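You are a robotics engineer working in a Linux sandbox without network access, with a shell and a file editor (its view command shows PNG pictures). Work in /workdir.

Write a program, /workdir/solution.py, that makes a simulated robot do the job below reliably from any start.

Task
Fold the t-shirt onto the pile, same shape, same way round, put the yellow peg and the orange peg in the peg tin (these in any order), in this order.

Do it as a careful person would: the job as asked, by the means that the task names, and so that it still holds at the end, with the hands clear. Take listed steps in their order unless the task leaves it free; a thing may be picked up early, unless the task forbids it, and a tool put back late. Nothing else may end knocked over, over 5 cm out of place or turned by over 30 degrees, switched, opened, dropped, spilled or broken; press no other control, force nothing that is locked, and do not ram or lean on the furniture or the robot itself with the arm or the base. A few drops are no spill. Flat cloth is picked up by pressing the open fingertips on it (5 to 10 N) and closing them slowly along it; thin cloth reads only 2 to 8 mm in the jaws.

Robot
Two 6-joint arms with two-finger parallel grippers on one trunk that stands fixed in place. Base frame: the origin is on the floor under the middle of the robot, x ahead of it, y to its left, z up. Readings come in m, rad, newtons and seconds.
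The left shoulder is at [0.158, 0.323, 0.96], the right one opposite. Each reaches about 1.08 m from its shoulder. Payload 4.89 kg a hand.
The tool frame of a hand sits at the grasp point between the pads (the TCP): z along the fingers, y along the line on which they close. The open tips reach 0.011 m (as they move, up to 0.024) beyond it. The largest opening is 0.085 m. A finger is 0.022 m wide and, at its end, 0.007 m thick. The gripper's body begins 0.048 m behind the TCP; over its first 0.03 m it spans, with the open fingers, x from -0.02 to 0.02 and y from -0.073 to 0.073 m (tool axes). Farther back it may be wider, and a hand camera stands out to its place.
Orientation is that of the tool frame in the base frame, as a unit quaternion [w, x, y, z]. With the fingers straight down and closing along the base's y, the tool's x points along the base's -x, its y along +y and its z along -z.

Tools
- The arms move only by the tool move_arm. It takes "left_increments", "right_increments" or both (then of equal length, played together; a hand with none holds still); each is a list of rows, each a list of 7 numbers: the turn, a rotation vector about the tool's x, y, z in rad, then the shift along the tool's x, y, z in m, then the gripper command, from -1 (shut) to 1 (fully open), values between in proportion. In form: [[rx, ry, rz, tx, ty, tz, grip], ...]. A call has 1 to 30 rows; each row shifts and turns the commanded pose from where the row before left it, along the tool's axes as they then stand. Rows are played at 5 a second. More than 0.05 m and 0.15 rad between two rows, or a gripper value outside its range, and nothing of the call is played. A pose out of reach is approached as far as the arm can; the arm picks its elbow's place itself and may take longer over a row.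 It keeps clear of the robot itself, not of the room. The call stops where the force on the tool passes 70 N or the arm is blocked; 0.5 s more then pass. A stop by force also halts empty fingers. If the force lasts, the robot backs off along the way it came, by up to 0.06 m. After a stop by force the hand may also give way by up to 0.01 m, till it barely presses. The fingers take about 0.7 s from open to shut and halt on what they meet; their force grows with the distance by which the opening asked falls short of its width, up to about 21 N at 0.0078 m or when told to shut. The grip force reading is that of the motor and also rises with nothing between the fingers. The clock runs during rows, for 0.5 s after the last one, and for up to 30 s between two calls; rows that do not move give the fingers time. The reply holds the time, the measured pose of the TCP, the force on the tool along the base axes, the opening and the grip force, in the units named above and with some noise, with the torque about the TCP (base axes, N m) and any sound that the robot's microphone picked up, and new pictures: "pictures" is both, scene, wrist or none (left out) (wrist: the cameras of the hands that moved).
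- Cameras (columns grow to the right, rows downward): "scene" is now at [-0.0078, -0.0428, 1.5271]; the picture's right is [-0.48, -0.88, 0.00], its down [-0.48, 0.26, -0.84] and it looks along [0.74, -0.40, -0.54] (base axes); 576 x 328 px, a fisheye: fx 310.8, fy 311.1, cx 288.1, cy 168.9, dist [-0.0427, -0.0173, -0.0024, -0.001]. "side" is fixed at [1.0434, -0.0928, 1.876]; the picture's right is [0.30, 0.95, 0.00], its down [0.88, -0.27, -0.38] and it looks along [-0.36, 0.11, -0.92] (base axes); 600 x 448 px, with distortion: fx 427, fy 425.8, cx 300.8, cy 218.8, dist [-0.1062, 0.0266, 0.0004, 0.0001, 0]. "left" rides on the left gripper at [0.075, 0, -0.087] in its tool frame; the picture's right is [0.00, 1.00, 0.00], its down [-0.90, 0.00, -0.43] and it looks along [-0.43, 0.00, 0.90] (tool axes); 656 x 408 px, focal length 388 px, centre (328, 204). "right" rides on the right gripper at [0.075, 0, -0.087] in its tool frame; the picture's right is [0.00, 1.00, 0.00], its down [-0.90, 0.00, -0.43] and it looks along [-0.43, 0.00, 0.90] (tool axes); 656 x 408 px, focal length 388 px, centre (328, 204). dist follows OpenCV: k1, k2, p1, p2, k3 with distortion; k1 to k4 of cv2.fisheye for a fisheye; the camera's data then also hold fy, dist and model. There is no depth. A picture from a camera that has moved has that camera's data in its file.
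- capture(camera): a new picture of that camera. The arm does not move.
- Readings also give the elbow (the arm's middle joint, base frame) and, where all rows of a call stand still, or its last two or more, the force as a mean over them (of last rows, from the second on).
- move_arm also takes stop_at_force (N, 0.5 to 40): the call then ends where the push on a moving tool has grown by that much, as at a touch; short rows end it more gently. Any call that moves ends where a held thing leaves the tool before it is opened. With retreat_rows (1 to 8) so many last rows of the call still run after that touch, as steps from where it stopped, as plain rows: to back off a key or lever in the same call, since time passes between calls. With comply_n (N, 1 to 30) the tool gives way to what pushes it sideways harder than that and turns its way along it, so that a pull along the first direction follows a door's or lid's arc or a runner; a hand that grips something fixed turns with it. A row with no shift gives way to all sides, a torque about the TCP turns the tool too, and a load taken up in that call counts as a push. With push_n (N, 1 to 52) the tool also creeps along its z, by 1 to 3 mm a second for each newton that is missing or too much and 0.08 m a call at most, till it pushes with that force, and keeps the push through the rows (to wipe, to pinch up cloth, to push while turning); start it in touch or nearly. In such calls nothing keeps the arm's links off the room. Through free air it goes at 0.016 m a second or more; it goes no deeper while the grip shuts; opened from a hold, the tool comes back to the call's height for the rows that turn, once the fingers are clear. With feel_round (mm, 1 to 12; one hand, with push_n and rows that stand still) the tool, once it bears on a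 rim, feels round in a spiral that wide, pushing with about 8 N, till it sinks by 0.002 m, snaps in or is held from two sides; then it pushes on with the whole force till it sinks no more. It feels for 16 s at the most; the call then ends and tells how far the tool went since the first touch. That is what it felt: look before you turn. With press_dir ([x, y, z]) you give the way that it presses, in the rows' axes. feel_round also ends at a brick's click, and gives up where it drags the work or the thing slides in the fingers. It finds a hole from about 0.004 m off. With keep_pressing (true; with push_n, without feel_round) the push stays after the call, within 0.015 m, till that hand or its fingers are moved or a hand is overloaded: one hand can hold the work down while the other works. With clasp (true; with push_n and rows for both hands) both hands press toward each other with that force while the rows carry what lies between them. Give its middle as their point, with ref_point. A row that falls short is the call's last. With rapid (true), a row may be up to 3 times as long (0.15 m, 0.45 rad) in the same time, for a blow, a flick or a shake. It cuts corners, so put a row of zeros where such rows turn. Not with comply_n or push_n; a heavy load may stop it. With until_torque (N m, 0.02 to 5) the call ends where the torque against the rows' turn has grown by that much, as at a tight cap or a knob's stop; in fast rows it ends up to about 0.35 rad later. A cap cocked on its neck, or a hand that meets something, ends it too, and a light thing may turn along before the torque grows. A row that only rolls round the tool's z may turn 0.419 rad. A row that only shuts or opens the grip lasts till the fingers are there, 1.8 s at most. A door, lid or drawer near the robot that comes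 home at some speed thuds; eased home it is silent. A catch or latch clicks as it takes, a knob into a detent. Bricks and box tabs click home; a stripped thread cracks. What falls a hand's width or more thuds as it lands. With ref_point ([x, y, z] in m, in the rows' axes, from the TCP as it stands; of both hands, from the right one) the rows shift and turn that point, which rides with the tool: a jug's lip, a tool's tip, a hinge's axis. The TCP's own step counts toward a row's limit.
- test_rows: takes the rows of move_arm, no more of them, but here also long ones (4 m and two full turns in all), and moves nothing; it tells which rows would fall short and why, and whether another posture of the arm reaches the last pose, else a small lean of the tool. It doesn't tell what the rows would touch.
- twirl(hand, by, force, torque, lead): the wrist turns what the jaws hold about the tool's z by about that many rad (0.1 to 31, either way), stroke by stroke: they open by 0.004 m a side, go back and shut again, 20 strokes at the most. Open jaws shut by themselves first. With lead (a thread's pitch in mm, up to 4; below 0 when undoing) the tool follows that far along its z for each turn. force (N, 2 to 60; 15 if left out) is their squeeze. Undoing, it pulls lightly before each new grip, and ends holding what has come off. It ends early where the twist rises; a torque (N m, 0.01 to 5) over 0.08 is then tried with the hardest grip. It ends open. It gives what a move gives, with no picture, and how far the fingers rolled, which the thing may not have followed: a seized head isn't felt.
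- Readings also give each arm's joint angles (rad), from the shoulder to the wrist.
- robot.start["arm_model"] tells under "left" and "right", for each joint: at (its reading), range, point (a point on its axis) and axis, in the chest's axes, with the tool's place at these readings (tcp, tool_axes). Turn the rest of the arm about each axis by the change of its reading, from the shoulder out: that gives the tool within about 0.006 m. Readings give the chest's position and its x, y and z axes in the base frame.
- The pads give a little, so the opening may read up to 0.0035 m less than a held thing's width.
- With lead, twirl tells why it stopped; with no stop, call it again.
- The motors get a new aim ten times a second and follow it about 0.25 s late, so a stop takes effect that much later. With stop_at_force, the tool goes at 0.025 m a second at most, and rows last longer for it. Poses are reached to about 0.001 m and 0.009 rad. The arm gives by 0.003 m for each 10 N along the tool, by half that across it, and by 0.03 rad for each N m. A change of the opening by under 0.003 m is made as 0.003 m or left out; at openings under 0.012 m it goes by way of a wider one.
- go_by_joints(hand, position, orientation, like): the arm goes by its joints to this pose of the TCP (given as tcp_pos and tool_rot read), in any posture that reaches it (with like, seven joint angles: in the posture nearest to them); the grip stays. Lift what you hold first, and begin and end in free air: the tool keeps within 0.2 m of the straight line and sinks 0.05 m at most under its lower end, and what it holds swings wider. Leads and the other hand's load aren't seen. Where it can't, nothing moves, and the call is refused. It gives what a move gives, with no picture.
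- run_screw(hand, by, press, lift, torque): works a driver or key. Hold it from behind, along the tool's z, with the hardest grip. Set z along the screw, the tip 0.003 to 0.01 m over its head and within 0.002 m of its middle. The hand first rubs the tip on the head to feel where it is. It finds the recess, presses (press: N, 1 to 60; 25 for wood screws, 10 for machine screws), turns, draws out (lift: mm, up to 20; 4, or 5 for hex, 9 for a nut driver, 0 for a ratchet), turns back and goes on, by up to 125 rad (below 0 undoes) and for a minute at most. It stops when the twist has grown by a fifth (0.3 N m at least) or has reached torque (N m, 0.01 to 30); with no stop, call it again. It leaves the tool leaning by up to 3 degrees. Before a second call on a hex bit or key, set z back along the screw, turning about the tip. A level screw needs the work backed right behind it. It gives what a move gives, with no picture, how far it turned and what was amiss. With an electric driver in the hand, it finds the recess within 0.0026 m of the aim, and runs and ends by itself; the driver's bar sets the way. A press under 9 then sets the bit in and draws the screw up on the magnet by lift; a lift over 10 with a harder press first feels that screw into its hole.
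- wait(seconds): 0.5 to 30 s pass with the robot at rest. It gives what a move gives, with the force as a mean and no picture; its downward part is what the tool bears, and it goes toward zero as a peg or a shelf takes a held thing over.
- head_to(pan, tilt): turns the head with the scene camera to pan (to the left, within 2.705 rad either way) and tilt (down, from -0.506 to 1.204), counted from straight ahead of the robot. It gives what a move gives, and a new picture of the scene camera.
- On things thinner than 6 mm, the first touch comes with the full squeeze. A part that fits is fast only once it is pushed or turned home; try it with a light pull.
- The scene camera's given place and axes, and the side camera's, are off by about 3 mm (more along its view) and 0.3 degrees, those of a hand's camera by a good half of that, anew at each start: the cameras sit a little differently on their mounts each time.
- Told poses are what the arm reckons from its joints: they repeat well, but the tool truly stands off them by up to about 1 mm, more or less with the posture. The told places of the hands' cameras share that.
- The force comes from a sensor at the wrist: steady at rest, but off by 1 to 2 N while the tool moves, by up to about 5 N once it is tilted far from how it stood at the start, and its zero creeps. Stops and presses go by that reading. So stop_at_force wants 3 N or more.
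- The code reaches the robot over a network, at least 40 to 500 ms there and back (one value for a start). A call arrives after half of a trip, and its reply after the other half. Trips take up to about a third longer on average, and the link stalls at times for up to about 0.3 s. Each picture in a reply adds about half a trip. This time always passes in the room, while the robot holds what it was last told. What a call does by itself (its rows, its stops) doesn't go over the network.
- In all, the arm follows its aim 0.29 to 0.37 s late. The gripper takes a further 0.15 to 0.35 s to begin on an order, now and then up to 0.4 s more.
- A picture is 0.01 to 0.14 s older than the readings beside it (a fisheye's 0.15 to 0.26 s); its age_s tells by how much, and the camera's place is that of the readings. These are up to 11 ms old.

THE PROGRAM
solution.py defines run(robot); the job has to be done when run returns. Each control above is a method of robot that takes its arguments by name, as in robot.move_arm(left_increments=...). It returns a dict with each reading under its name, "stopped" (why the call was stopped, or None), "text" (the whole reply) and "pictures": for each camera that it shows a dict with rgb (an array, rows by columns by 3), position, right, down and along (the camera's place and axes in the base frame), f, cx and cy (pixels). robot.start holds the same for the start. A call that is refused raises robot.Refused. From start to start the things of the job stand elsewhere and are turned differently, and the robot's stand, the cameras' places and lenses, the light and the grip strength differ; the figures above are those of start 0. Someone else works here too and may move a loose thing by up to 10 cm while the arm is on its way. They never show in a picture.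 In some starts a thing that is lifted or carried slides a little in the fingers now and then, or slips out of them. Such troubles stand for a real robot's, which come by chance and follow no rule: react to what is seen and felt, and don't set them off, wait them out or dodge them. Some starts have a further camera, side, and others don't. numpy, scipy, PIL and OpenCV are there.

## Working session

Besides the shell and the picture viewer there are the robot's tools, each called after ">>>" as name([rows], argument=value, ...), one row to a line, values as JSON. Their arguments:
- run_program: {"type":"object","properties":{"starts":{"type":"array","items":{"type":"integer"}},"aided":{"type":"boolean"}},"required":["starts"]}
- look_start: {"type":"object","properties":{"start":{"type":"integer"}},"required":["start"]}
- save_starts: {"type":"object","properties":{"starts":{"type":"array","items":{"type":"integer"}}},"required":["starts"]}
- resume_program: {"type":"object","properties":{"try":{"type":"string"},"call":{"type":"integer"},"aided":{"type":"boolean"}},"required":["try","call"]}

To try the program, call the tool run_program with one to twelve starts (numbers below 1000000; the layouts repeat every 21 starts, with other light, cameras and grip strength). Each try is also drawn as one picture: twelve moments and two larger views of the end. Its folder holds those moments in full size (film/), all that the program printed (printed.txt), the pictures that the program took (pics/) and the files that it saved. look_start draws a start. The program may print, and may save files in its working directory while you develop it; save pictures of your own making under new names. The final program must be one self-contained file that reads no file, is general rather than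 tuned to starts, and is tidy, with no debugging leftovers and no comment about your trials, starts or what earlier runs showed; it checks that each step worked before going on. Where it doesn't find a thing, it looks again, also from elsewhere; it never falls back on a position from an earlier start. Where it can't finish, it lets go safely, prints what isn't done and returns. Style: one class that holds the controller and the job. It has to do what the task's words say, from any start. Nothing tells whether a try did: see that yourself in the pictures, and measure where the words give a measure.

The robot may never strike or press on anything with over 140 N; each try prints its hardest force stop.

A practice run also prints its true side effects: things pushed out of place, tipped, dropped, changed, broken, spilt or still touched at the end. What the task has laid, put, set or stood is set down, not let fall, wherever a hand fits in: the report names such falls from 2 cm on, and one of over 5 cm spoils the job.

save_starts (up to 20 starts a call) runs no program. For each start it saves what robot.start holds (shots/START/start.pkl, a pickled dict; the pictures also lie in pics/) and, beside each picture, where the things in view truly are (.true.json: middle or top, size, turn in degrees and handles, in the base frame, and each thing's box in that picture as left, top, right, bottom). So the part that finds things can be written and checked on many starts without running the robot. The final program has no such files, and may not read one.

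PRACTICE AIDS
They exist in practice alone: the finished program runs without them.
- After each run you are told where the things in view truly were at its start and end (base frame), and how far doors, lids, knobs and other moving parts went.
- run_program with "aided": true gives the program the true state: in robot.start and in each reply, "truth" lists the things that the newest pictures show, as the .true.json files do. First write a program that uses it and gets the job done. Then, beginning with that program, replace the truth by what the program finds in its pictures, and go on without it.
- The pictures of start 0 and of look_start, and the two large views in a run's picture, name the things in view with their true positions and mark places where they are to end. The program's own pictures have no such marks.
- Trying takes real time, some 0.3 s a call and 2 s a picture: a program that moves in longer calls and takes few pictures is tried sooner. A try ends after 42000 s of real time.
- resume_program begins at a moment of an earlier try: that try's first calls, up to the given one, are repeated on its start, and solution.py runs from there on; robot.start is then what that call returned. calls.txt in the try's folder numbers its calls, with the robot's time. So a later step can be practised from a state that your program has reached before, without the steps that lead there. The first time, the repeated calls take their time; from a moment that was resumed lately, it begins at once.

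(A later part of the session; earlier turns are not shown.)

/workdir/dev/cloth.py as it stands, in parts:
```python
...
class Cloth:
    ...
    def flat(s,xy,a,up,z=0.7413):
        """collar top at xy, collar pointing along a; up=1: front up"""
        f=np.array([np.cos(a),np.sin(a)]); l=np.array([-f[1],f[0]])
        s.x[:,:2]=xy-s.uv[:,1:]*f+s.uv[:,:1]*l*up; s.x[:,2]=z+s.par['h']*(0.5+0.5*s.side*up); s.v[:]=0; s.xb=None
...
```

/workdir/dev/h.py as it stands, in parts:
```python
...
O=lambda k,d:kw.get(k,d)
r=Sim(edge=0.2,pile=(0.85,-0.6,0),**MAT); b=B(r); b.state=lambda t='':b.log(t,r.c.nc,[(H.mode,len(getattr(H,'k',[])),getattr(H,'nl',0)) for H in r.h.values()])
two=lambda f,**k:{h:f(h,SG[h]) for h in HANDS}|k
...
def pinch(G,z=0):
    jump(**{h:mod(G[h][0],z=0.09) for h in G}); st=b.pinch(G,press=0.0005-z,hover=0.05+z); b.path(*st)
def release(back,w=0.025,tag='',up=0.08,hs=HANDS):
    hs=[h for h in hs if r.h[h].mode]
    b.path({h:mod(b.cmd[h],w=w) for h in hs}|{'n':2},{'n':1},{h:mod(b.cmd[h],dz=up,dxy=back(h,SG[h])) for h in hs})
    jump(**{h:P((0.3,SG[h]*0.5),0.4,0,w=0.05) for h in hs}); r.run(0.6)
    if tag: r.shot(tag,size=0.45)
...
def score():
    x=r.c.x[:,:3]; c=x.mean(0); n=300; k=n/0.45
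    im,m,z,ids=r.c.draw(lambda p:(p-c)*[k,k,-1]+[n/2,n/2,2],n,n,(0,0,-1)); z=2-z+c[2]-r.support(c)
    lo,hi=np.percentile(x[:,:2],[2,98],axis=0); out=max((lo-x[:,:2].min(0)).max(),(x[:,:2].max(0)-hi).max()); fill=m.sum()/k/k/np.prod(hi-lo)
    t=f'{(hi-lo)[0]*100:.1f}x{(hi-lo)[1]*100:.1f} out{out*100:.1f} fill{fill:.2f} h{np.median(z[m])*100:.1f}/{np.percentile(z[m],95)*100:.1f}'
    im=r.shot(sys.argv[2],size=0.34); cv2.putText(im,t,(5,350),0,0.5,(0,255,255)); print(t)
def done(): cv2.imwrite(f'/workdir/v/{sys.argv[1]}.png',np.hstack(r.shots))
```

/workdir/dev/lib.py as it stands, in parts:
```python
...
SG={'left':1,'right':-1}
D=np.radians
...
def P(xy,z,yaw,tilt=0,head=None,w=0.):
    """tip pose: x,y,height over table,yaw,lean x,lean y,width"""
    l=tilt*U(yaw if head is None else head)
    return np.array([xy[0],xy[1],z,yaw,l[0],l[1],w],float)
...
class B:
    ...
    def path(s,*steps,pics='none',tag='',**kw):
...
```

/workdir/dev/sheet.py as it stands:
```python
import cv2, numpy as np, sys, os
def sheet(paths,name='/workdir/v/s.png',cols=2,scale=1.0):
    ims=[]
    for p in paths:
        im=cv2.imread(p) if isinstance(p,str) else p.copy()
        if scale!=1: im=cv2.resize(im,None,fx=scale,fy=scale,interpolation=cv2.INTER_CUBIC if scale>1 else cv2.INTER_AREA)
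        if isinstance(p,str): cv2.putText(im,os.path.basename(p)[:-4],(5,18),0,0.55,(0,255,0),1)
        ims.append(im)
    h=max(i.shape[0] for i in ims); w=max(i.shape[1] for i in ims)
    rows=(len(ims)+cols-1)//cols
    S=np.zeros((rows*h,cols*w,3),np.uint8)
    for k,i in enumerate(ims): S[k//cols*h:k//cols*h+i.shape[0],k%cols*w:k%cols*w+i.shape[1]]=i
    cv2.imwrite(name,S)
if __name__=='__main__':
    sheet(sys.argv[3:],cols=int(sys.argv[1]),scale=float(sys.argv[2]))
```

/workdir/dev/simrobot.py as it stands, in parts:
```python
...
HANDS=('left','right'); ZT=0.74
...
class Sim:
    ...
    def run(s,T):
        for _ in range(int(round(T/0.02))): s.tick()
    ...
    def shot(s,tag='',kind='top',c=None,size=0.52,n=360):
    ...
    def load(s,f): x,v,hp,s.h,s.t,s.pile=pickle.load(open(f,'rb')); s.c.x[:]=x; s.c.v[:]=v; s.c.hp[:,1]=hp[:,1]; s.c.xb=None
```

View /workdir/v/s.png

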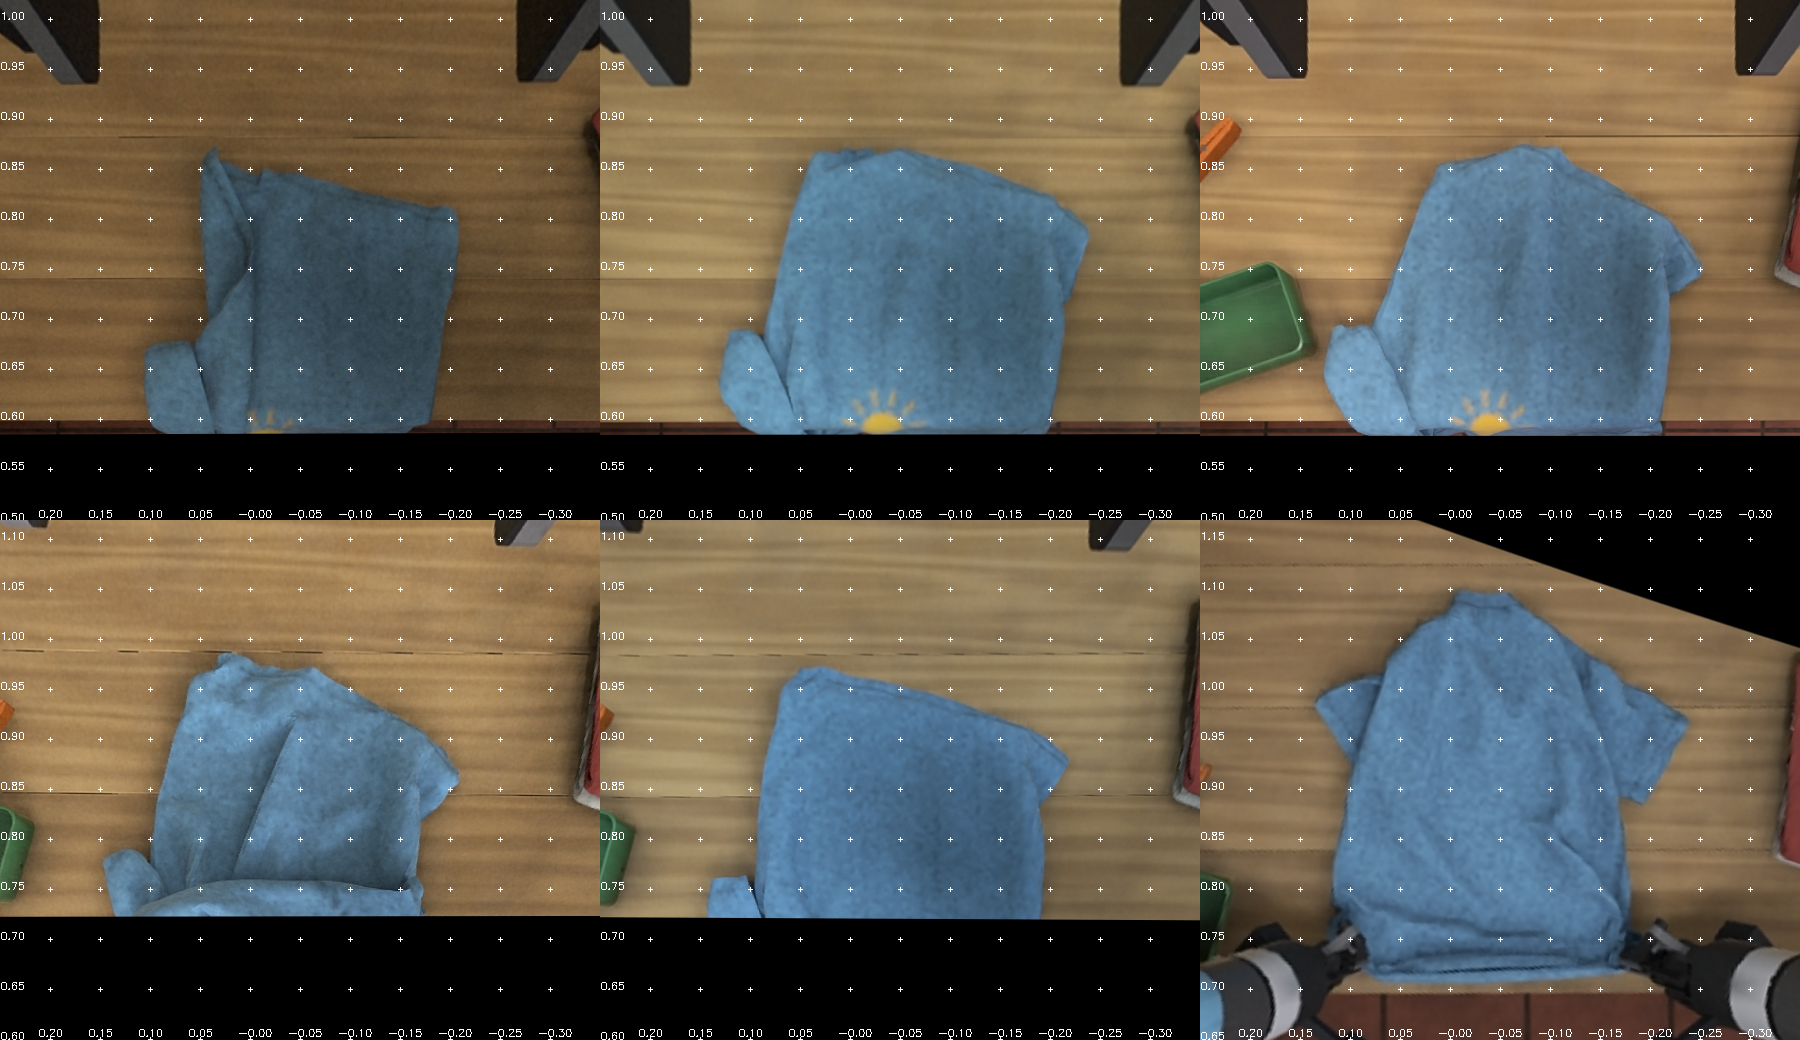

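```bash
cd /workdir; cat dev/many.sh dev/simrobot.py; sed -n 1,200p dev/cloth.py
```

```text
#!/bin/bash
# many.sh script "args1" "args2" ... -> v/s.png
export OMP_NUM_THREADS=1 OPENBLAS_NUM_THREADS=1; cd /workdir; sc=$1; shift; rm -f v/m[0-9]*.png; i=0
for a in "$@"; do printf 'm%02d\0%s\0' $i "$a"; i=$((i+1)); done | xargs -0 -n2 -P2 sh -c "timeout 560 python3 dev/$sc \"\$0\" \"\$1\" > v/\$0.txt 2>&1 || tail -4 v/\$0.txt"
python3 dev/sheet.py ${COLS:-1} ${SC:-1} v/m[0-9]*.png
import numpy as np, cv2, pickle, time, sys
sys.path.insert(0,'/workdir/dev')
from cloth import *
from scipy.spatial.transform import Rotation as Rot
HANDS=('left','right'); ZT=0.74
def ext(w): return 0.024-(0.0572-np.sqrt(0.0572**2-(max(w/2-0.005,0))**2))
class Hand:
    def __init__(s,p,R): s.cp,s.cR,s.cw=np.array(p,float),R,0.085; s.p,s.R,s.w=s.cp.copy(),R,0.085; s.p1=s.p.copy(); s.R1=R; s.att=[]; s.mode=None; s.gap=0; s.lift=0; s.cool=0; s.dw=0
class Sim:
    class Refused(Exception): pass
    def __init__(s,edge=0.6,pile=(0.85,-0.45,0),**k):
        s.c=Cloth(**k); s.edge=edge; s.pile=list(pile); s.t=0; R=Rot.from_quat([0,1,0,0]); s.h={'left':Hand((0.55,0.3,1.05),R),'right':Hand((0.55,-0.3,1.05),R)}; s.shots=[]; s.prev=None; s.film=None
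    @property
    def start(s): return s.rep()
    def support(s,p):
        d=p[:2]-s.pile[:2]; a=s.pile[2]; l=np.array([d[0]*np.cos(a)+d[1]*np.sin(a),-d[0]*np.sin(a)+d[1]*np.cos(a)])
        return ZT+0.042 if abs(l[0])<0.1145 and abs(l[1])<0.0945 else ZT if p[0]>s.edge else 0
    def under(s,p,top):
        x=s.c.x; T=s.c.T; a,b,c=(x[T[:,k],:2]-p[:2] for k in range(3)); cr=lambda a,b:a[:,0]*b[:,1]-a[:,1]*b[:,0]
        w=np.c_[cr(b,c),cr(c,a),cr(a,b)]; w/=w.sum(1,keepdims=True)+1e-18; k=np.where(w.min(1)>=0)[0]; z=(x[T[k,:3],2]*w[k]).sum(1); o=np.argsort(z)
        return [(T[k[i],:3],w[k[i]]) for i in o if z[i]<top]
    def grip(s,H):
        R=H.R.as_matrix(); tip=H.p+ext(H.w)*R[:,2]; sup=s.support(tip); hh=s.c.par['h']; x=s.c.x[:,:3]; H.cool-=0.02
        low=tip[2]-0.011*abs(R[2,0])-(H.w/2+0.007)*abs(R[2,1])
        if H.mode is None and H.cool<0 and low<sup+0.035 and H.w>0.02:
            n=max(len(s.under(tip+R[:,1]*g*(H.w/2+0.004),sup+0.07)) for g in(1,-1)); H.lift=max(sup+n*hh+0.003-low,0) if n else 0
            if H.cw<H.w-0.002 and low<sup+0.004+0.0015*n:
                H.mode='closing'; H.att=[]; H.sup=sup; nl=[]
                for g in(1,-1):
                    m=0
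                    for dx in(-0.007,0.007):
                        q=tip+R[:,1]*g*(H.w/2+0.0035)+R[:,0]*dx; hits=s.under(q,sup+0.07); m=max(m,len(hits))
                        for i,(t,w) in enumerate(hits): H.att.append([t,w,g,dx,sup+(i+0.5)*hh])
                    nl.append(m)
                l=(x-tip)@R; e=(x[s.c.E[:,0]]+x[s.c.E[:,1]])/2; l=np.r_[l,(e-tip)@R]; ii=np.r_[np.c_[np.arange(s.c.n),np.arange(s.c.n)],s.c.E]
                d=np.r_[x,e]-tip; fx=np.cross(R[:,1],[0,0,1])
                H.mid=ii[(abs(d@fx)<0.011)&(abs(l[:,1])<H.w/2)&(d[:,2]<0.07)]; H.gap=max(sum(nl),2)*hh*0.9 if len(H.mid) else 0; H.nl=nl
                s.c.skip[:]=0
        elif H.mode!='closing': H.lift*=0.8
        if H.mode=='closing':
            if H.w<=H.gap+0.0005:
                l=(x-tip)@R; k=np.unique(H.mid[H.mid[:,0]==H.mid[:,1]]); k=k[abs(l[k,0])<0.016]
                k=np.union1d(k,[t[np.argmax(w)] for t,w,*_ in H.att if l[t[np.argmax(w)],2]<-0.003]).astype(int)
                H.mode='held' if len(k) else None; H.k=k; H.loc=(x[k]-H.p)@R; H.att=[]; H.w0=H.w
        if H.mode and H.cw>H.gap+0.004 and H.cw>H.w+0.001: H.mode=None; H.gap=0; H.cool=0.8; H.att=[]
    def tick(s):
        """20 ms"""
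        c=s.c; rows=[]; B=np.zeros((8,8,4)); hh=c.par['h']; x=c.x[:,:3]; c.skip[:]=0
        def box(k,o,R,hs,mu,r,cap=0.01): B[k,0,:3]=o; B[k,1:4,:3]=R.T; B[k,4,:3]=hs; B[k,7,:3]=mu,cap,r
        box(0,(s.edge+0.5,0,ZT-0.025),np.eye(3),(0.495,1,0.02),c.par['mut'],0.005+hh/2)
        box(1,(*s.pile[:2],ZT+0.011),Rot.from_rotvec([0,0,s.pile[2]]).as_matrix(),(0.1085,0.0885,0.025),0.7,0.006+hh/2)
        for j,H in enumerate(s.h.values()):
            p0,R0,w0=H.p.copy(),H.R,H.w
            H.p1+=(H.cp-H.p1)*0.18; H.p+=(H.p1-H.p)*0.18; H.R1=H.R1*Rot.from_rotvec((H.R1.inv()*H.cR).as_rotvec()*0.18); H.R=H.R*Rot.from_rotvec((H.R.inv()*H.R1).as_rotvec()*0.18)
            H.w=max(H.w+np.clip((H.cw-H.w)*0.1,-0.0024,0.0024),H.gap)
            s.grip(H); R=H.R.as_matrix(); Ro=R0.as_matrix(); tip=H.p+ext(H.w)*R[:,2]; tip0=p0+ext(w0)*Ro[:,2]
            up=np.array([0,0,H.lift])
            for g in(0,1): box(2+3*j+g,tip0+up+Ro[:,1]*(1-2*g)*(w0/2+0.005)-Ro[:,2]*0.032,Ro,(0.009,0.001,0.028),0.6,0.005,0.0001)
            box(4+3*j,p0+up-Ro[:,2]*0.13,Ro,(0.025,0.04,0.07),0.4,0.01,0.0001)
            if H.mode is None and (H.cool>-0.5 or tip[2]>tip0[2]+1e-4): B[2+3*j:4+3*j,0,2]+=5
            for k in range(2+3*j,5+3*j): B[k,5,:3]=(tip-tip0)/0.02; B[k,6,:3]=(H.R*R0.inv()).as_rotvec()/0.02; B[k,5,:3]+=np.cross(B[k,6,:3],B[k,0,:3]-tip0)
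            if H.mode: c.skip[np.linalg.norm(x-tip+R[:,2]*0.008,axis=1)<(0.022+H.w/2)]=1
            if H.mode=='closing':
                for t,w,g,dx,z in H.att:
                    a,b=[q+M[:,1]*g*(ww/2+0.0035)+M[:,0]*dx for q,M,ww in((tip0,Ro,w0),(tip,R,H.w))]; a[2]=b[2]=z+max(tip[2]-H.sup-0.008,0)
                    cur=w@x[t]; a=cur+np.clip(a-cur,-0.002,0.002); b=a+np.clip(b-a,-0.003,0.003)
                    rows.append(((*t,0),w,a,(b-a)/0.02,(0,0,0)))
                for a,b in H.mid:
                    y=((x[a]+x[b])/2-tip)@R[:,1]; g=1 if y>0 else -1
                    rows.append(((a,b,b,1),(0.5,0.5,0) if a!=b else (1,0,0),tip0+Ro[:,1]*g*w0/2,(tip-tip0+R[:,1]*g*(H.w-w0)/2)/0.02,-g*R[:,1]))
                k=np.unique(H.mid); c.v[k,2]+=0.3*(x[k,2]<H.sup+0.012)
            if H.mode=='held':
                a=p0+H.loc@Ro.T; b=H.p+H.loc@R.T
                for i,k in enumerate(H.k): rows.append(((k,k,k,0),(1,0,0),a[i],(b[i]-a[i])/0.02,(0,0,0)))
        ai=np.array([r[0] for r in rows],np.int32).reshape(-1,4); av=al((max(len(rows),1),4,4))
        if rows: av[:,:,:3]=[r[1:] for r in rows]
        Bf=al((64,4)); Bf[:]=B.reshape(64,4); s.t+=0.02
        if not rows and np.abs(c.v).max()<0.004 and all(np.linalg.norm(x-H.p,axis=1).min()>0.07 for H in s.h.values()) and c.k>20: return
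        for _ in range(10): c.step(Bf,ai,av); Bf[::8]+=Bf[5::8]*0.002
    def run(s,T):
        for _ in range(int(round(T/0.02))): s.tick()
    def rep(s):
        c=s.c; x=c.x[:,:3]; r={'time_s':s.t,'stopped':None,'text':'taken','pictures':{}}
        for h,H in s.h.items():
            q=H.R.as_quat(); r|={h+'_tcp_pos':H.p.tolist(),h+'_tool_rot':[q[3],*q[:3]],h+'_ft_force':[0,0,0],h+'_opening':round(H.w*(0.45 if H.mode else 1),4),h+'_grasp_force':0}
        f=lambda u,v,sd=0:np.round(x[c.find(u,v,sd)],3).tolist()
        r['truth']=[dict(name='sky',own_corners=[f(HW,LEN),f(-HW,LEN),f(-0.22,0.078),f(0.22,0.078)],neck=f(0,0,-1),top_z=round(x[:,2].max(),3))]
        return r
    def move_arm(s,**k):
        rows={h:k[h+'_increments'] for h in HANDS if k.get(h+'_increments')}
        for i in range(len(next(iter(rows.values())))):
            st={h:(s.h[h].cp.copy(),s.h[h].cR,s.h[h].cw) for h in rows}
            for j in range(1,11):
                for h in rows:
                    r=np.array(rows[h][i]); p,R,w=st[h]; H=s.h[h]; H.cp=p+R.apply(r[3:6])*j/10; H.cR=R*Rot.from_rotvec(r[:3]*j/10); H.cw=w+((r[6]+1)*0.0425-w)*j/10
                s.tick()
        s.run(0.7); return s.rep()
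    def wait(s,seconds): s.run(seconds); return s.rep()
    def head_to(s,**k): return s.rep()
    def capture(s,camera): r=s.rep(); r['pictures'][camera]=None; return r
    def shot(s,tag='',kind='top',c=None,size=0.52,n=360):
        x=s.c.x[:,:3]; c=(x.min(0)+x.max(0))/2 if c is None else np.array(c); k=n/size
        A={'top':[[0,-1,0],[-1,0,0],[0,0,-1]],'front':[[0,-1,0],[-0.45,0,-0.893],[0.893,0,-0.45]],'side':[[1,0,0],[0,-0.3,-0.954],[0,0.954,-0.3]],'below':[[0,1,0],[-1,0,0],[0,0,1]]}[kind]; A=np.array(A,float)
        pj=lambda p:(np.asarray(p)-c)@A.T*[k,k,1]+[n/2,n/2,2]; pt=lambda p:tuple(int(v) for v in pj(p)[:2])
        im,m,z,_=s.c.draw(pj,n,n,A[2]); bg=np.full((n,n,3),40,np.uint8)
        cv2.fillPoly(bg,[np.array([pt(p) for p in((s.edge,-1,ZT),(s.edge,1,ZT),(2,1,ZT),(2,-1,ZT))])],(70,100,125))
        a=s.pile[2]; f=np.array([np.cos(a),np.sin(a),0]); l=np.array([-f[1],f[0],0]); pl=np.array([pt(np.array([*s.pile[:2],ZT+0.042])+i*0.1145*f+j*0.0945*l) for i,j in((1,1),(1,-1),(-1,-1),(-1,1))]); cv2.fillPoly(bg,[pl],(50,50,150))
        im=np.where(m[...,None],im,bg)
        if kind=='top':
            cv2.polylines(im,[pl],True,(50,50,220),1)
            for u in np.arange(0.4,1.3,0.05):
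                for v in np.arange(-0.7,0.5,0.05): cv2.circle(im,pt((u,v,ZT)),0,(255,255,255))
                if round(u*20)%2==0: cv2.putText(im,f'{u:.1f}',(0,pt((u,0,ZT))[1]+4),0,0.35,(255,255,255))
        for H in s.h.values():
            R=H.R.as_matrix(); tip=H.p+ext(H.w)*R[:,2]
            for g in(1,-1): q=tip+R[:,1]*g*(H.w/2+0.003); cv2.line(im,pt(q),pt(q-R[:,2]*0.06),(0,0,0) if not H.mode else (0,140,0),2)
        cv2.putText(im,f'{tag} z{x[:,2].max()-ZT:.3f}',(25,12),0,0.42,(0,255,0)); s.shots.append(im); return im
    def save(s,f): pickle.dump((s.c.x.copy(),s.c.v.copy(),s.c.hp.copy(),s.h,s.t,s.pile),open(f,'wb'))
    def load(s,f): x,v,hp,s.h,s.t,s.pile=pickle.load(open(f,'rb')); s.c.x[:]=x; s.c.v[:]=v; s.c.hp[:,1]=hp[:,1]; s.c.xb=None
import numpy as np, cv2, sys
sys.path.insert(0,'/workdir/dev')
from jit import K, al, V, F, I
from scipy.spatial import Delaunay
HW,LEN=0.15,0.43
def mesh(L=0.0125):
    def line(a,b): a,b=np.array(a),np.array(b); n=max(int(round(np.linalg.norm(b-a)/L)),1); return [a+(b-a)*i/n for i in range(n)]
    N,CT,CB,AP,HC=(0.045,0.),(0.22,0.078),(0.183,0.168),(HW,0.158),(HW,LEN)
    uv=[];side=[];tris=[];ids={};neck=[]
    for sd,depth in((1,0.045),(-1,0.014)):
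        n=int(round(np.hypot(0.045,depth)*1.1/L)); arc=[np.array([0.045*np.sin(t),depth*np.cos(t)]) for t in np.arange(n)/n*np.pi/2]
        half=[(p,0) for p in arc]+[(p,1) for p in line(N,CT)]+[(p,int(i==0)) for i,p in enumerate(line(CT,CB))]+[(p,1) for p in line(CB,AP)+line(AP,HC)]+[(p,int(i==0)) for i,p in enumerate(line(HC,(0,LEN)))]
        b=half+[(np.array([0,LEN]),0)]+[(p*[-1,1],k) for p,k in half[:0:-1]]
        poly=(np.array([p for p,k in b])*1000).astype(np.float32)
        rng=np.random.default_rng(sd+1)
        g=[np.array([i*L*0.866,(j+0.5*(i%2))*L])+rng.normal(0,0.08*L,2) for i in range(-30,31) for j in range(50)]
        pts=b+[(p,0) for p in g if cv2.pointPolygonTest(poly,tuple(p*1000),True)>620*L]
        idx=[]
        for p,k in pts:
            key=tuple(np.round(p,5)+0)
            if k and key in ids: idx.append(ids[key]); continue
            if k: ids[key]=len(uv)
            idx.append(len(uv)); uv.append(p); side.append(0 if k else sd)
        Pn=np.array([p for p,k in pts]); idx=np.array(idx)
        for t in Delaunay(Pn).simplices:
            a=Pn[t[1]]-Pn[t[0]];c=Pn[t[2]]-Pn[t[0]];ar=a[0]*c[1]-a[1]*c[0]
            if abs(ar)>0.1*L*L and cv2.pointPolygonTest(poly,tuple(Pn[t].mean(0)*1000),False)>0: tris.append([*idx[t if ar*sd>0 else t[::-1]],sd])
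    return np.array(uv),np.array(side),np.array(tris,np.int32)
@K
def broad(x:V,n:int,T:I,nt:int,cen:V,head:I,nxt:I,out:I,R:float,cap:int):
    for i in range(32768): head[i]=-1
    iv=1.0/R
    for t in range(nt):
        c=(x[T[4*t]]+x[T[4*t+1]]+x[T[4*t+2]])*0.3333333
        cen[t]=c
        k=(int(X(c)*iv)&31)+(int(Y(c)*iv)&31)*32+(int(Z(c)*iv)&31)*1024
        nxt[t]=head[k]
        head[k]=t
    m=0
    for i in range(n):
        p=x[i]
        a=int(X(p)*iv)
        b=int(Y(p)*iv)
        e=int(Z(p)*iv)
        for u in range(a-1,a+2):
            for v in range(b-1,b+2):
                for w in range(e-1,e+2):
                    t=head[(u&31)+(v&31)*32+(w&31)*1024]
                    while t>=0:
                        d=cen[t]-p
                        if dot(d,d)<R*R and T[4*t]!=i and T[4*t+1]!=i and T[4*t+2]!=i and m<cap:
                            out[2*m]=i
                            out[2*m+1]=t
                            m+=1
                        t=nxt[t]
    return m
@K
def narrow(x:V,T:I,nt:int,tn:V,pr:I,np_:int,ci:I,cv:V,R:float,cap:int):
    for t in range(nt):
        a=x[T[4*t]]
        e=x[T[4*t+1]]-a
        f=x[T[4*t+2]]-a
        nn=cross(e,f)
        q=1.0/(dot(nn,nn)+1e-18)
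        tn[4*t]=a
        tn[4*t+1]=cross(f,nn)*q
        tn[4*t+2]=cross(nn,e)*q
        tn[4*t+3]=nn*sqrt(q)
    m=0
    for k in range(np_):
        i=pr[2*k]
        t=pr[2*k+1]*4
        d=x[i]-tn[t]
        v=dot(d,tn[t+1])
        w=dot(d,tn[t+2])
        if min(min(v,w),1.0-v-w)<-0.22: continue
        s=dot(d,tn[t+3])
        if abs(s)>R or m>=cap: continue
        u=max(1.0-v-w,0.0)
        v=max(v,0.0)
        w=max(w,0.0)
        q=1.0/(u+v+w)
        u*=q
        v*=q
        w*=q
        r=x[i]-x[T[t]]*u-x[T[t+1]]*v-x[T[t+2]]*w
        nn=tn[t+3]
        if s<0.0: nn=-nn
        if q<0.999:
            q=sqrt(dot(r,r))+1e-9
            if q>R: continue
            nn=r/q
        ci[4*m]=i
        ci[4*m+1]=T[t]
        ci[4*m+2]=T[t+1]
        ci[4*m+3]=T[t+2]
        cv[3*m]=vec(u,v,w)
        cv[3*m+1]=nn
        cv[3*m+2]=r
        m+=1
    return m
@K
def forces(x:V,v:V,acc:V,n:int,T:I,nt:int,H:I,hp:F,nh:int,drag:float,visc:float,fric:float,yld:float,quad:float,dt:float):
    for i in range(n): acc[i]=vec(0.0,0.0,-9.81)
    for t in range(nt):
        a=T[4*t]
        b=T[4*t+1]
        c=T[4*t+2]
        nn=cross(x[b]-x[a],x[c]-x[a])
        nn=nn/sqrt(dot(nn,nn)+1e-18)
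        s=dot(v[a]+v[b]+v[c],nn)*0.3333
        f=nn*(s*abs(s)*drag)
        acc[a]-=f
        acc[b]-=f
        acc[c]-=f
    for k in range(nh):
        a=H[4*k]
        b=H[4*k+1]
        c=H[4*k+2]
        d=H[4*k+3]
        e=x[b]-x[a]
        p=x[c]-x[a]
        r=x[d]-x[a]
        n1=cross(e,p)
        n2=cross(r,e)
        q1=1.0/(dot(n1,n1)+1e-10)
        q2=1.0/(dot(n2,n2)+1e-10)
        l2=dot(e,e)
        l=sqrt(l2)
        q=sqrt(q1*q2)
        cs=dot(n1,n2)*q
        sn=dot(cross(n2,n1),e)*q/l
        h=sqrt(max(0.5-0.5*cs,0.0))
        th=2.0*h*(1.0+h*h*(0.14+0.43*h*h))
        if sn<0.0: th=-th
        g1=n1*(q1*l)
        g2=n2*(q2*l)
        t1=dot(p,e)/l2
        t2=dot(r,e)/l2
        rate=dot(g1,v[c]-v[a]*(1.0-t1)-v[b]*t1)+dot(g2,v[d]-v[a]*(1.0-t2)-v[b]*t2)
        z=min(max(hp[2*k+1]+rate*dt,-yld),yld)
        hp[2*k+1]=z
        mo=hp[2*k]*(th*(1.0-quad)+sn*quad+rate*visc+z*fric)
        g1*=mo
        g2*=mo
        acc[c]-=g1
        acc[d]-=g2
        acc[a]+=g1*(1.0-t1)+g2*(1.0-t2)
        acc[b]+=g1*t1+g2*t2
@K
def steps(x:V,v:V,xp:V,acc:V,an:V,n:int,E:I,el:F,ne:int,ci:I,cv:V,nc:int,ai:I,av:V,na:int,bi:I,bv:V,nb:int,ns:int,dt:float,h:float,mu:float,ks:float,kc:float,damp:float):
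    for s in range(ns):
        for i in range(n):
            xp[i]=x[i]
            x[i]+=(v[i]*damp+acc[i]*dt)*dt
        for k in range(na):
            a=ai[4*k]
            b=ai[4*k+1]
            c=ai[4*k+2]
            w=av[4*k]
            av[4*k+1]+=av[4*k+2]*dt
            r=av[4*k+1]-x[a]*X(w)-x[b]*Y(w)-x[c]*Z(w)
            if ai[4*k+3]==1: r=av[4*k+3]*max(dot(r,av[4*k+3]),0.0)
            r=r*(0.25/dot(w,w))
            x[a]+=r*X(w)
            x[b]+=r*Y(w)
            x[c]+=r*Z(w)
        for k in range(ne):
            a=E[2*k]
            b=E[2*k+1]
            d=x[b]-x[a]
            q=1.0-el[k]/sqrt(dot(d,d))
            q=max(q,0.0)*ks+min(q,0.0)*kc+min(q+0.15,0.0)*0.2
            d*=q
            x[a]+=d
            x[b]-=d
        for k in range(nc):
            i=ci[4*k]
            a=ci[4*k+1]
            b=ci[4*k+2]
            c=ci[4*k+3]
            w=cv[3*k]
            r=x[i]-x[a]*X(w)-x[b]*Y(w)-x[c]*Z(w)
            nn=cv[3*k+1]
            q=(h-dot(r,nn))*0.4
            if q>0.0:
                d=cv[3*k+2]-r
                d-=nn*dot(d,nn)
                f=min(mu*q/sqrt(dot(d,d)+1e-20),0.4)
                d=nn*q+d*f
                if f<0.4: cv[3*k+2]=r+d*2.5
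                d=d/(1.0+dot(w,w))
                x[i]+=d
                x[a]-=d*X(w)
                x[b]-=d*Y(w)
                x[c]-=d*Z(w)
            else: cv[3*k+2]=r
        for k in range(nb):
            i=bi[2*k]
            nn=bv[4*k]
```

```bash
cd /workdir; time dev/many.sh t2 "S=3" "S=3,ell=0.013,kc=0.02" 2>&1 | tail -3 || true
```

```text
    h=max(i.shape[0] for i in ims); w=max(i.shape[1] for i in ims)
          ^^^^^^^
AttributeError: 'NoneType' object has no attribute 'shape'
real	0m0.179s
user	0m0.139s
sys	0m0.032s
```

```bash
cd /workdir; cat > dev/t4.py <<'E'
exec(open('/workdir/dev/h.py').read())
X=1.0; u0=O('u',0.068)
def half(hw,t1=50):
    pinch({h:(P((X-0.228,SG[h]*hw),0,SG[h]*D(90),w=O('mw',0.035)),(0,0)) for h in HANDS})
    f=lambda x,z,t:two(lambda h,g:P((x,g*(hw+0.001)),z,g*D(90),D(t),0))
    b.path(f(X-0.225,0.3,0),{'n':3}); x0=X-0.115; r.pile=[x0,0,0]
    b.path(f(x0+0.12,0.29,0),f(x0+0.12,0.255,10),f(x0,0.14,35),f(x0-0.085,0.065,t1)); release(lambda h,g:(-0.05,0),up=0.03)
def tuck(g,hs,Z,u=u0,t=O('t',0)):
    pinch({h:(P((X-v,g*u),0,0,w=O('pw',0.035)),(0,0)) for h,(v,top) in hs.items()},z=Z)
    f=lambda uu,k,zz,t:{h:P((X-v,g*(u+uu*top/0.15)),k*top+zz+Z,0,D(t),-g*D(90)) for h,(v,top) in hs.items()}
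    b.path(f(-0.03,0.5,0,0),f(-0.085,1,0,0),{'n':2}); b.path(f(-0.075,0.7,0,0),f(-0.035,0.25,0.005,t*0.6),f(O('e',-0.005),0,O('ez',0.018),t)); release(lambda h,g_:(0,g*0.04),up=0.04)
if O('S',3)==3:
    r.c.flat((X,0),0,1); r.run(0.3)
    for g in(1,-1): tuck(g,{'right':(0.05,0.15),'left':(0.40,O('top2',0.10))},0); r.shot('tuck',size=0.5)
    half(O('hw',0.07))
else:
    f0='/workdir/v/half_%s.pkl'%'_'.join(f'{k}{v}' for k,v in MAT.items()); r.load(f0); r.shot('half',size=0.5)
    for g in(1,-1):
        tuck(g,{'right':(0.05,0.15),'left':(0.19,0.11)},0.042)
        if g==1: r.shot('tuck',size=0.4)
score(); r.shot('','below',size=0.34)
done()
E
ls v/*.pkl; time SC=0.9 dev/many.sh t4.py "S=3" "S=3,ell=0.013,kc=0.02" "S=4" "S=4,ell=0.013,kc=0.02"
```

```text
v/half_.pkl
v/half_ell0.013_kc0.02.pkl
real	1m32.482s
user	3m2.460s
sys	0m0.313s
```

View /workdir/v/s.png

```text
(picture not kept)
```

```bash
cd /workdir; sed -i 's/release(lambda h,g:(-0.05,0),up=0.03)/release(lambda h,g:(-0.05,0),w=0.04,up=0.03)/; s/b.path(f(X-0.225,0.3,0),{.n.:3}); x0/b.path(f(X-0.225,0.3,0),{"n":3}); r.shot("hang","front",size=0.4); x0/' dev/t4.py; sed -i "s/r.shot('tuck',size=0.5)/g<0 and r.shot('tuck',size=0.5)/" dev/t4.py; time SC=0.9 dev/many.sh t4.py "S=3" "S=3,ell=0.013,kc=0.02" "S=3,u=0.075,hw=0.075,mw=0.025" "S=3,u=0.075,hw=0.06,ell=0.013,kc=0.02,mw=0.025"
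```

```text
real	1m21.853s
user	2m42.020s
sys	0m0.301s
```

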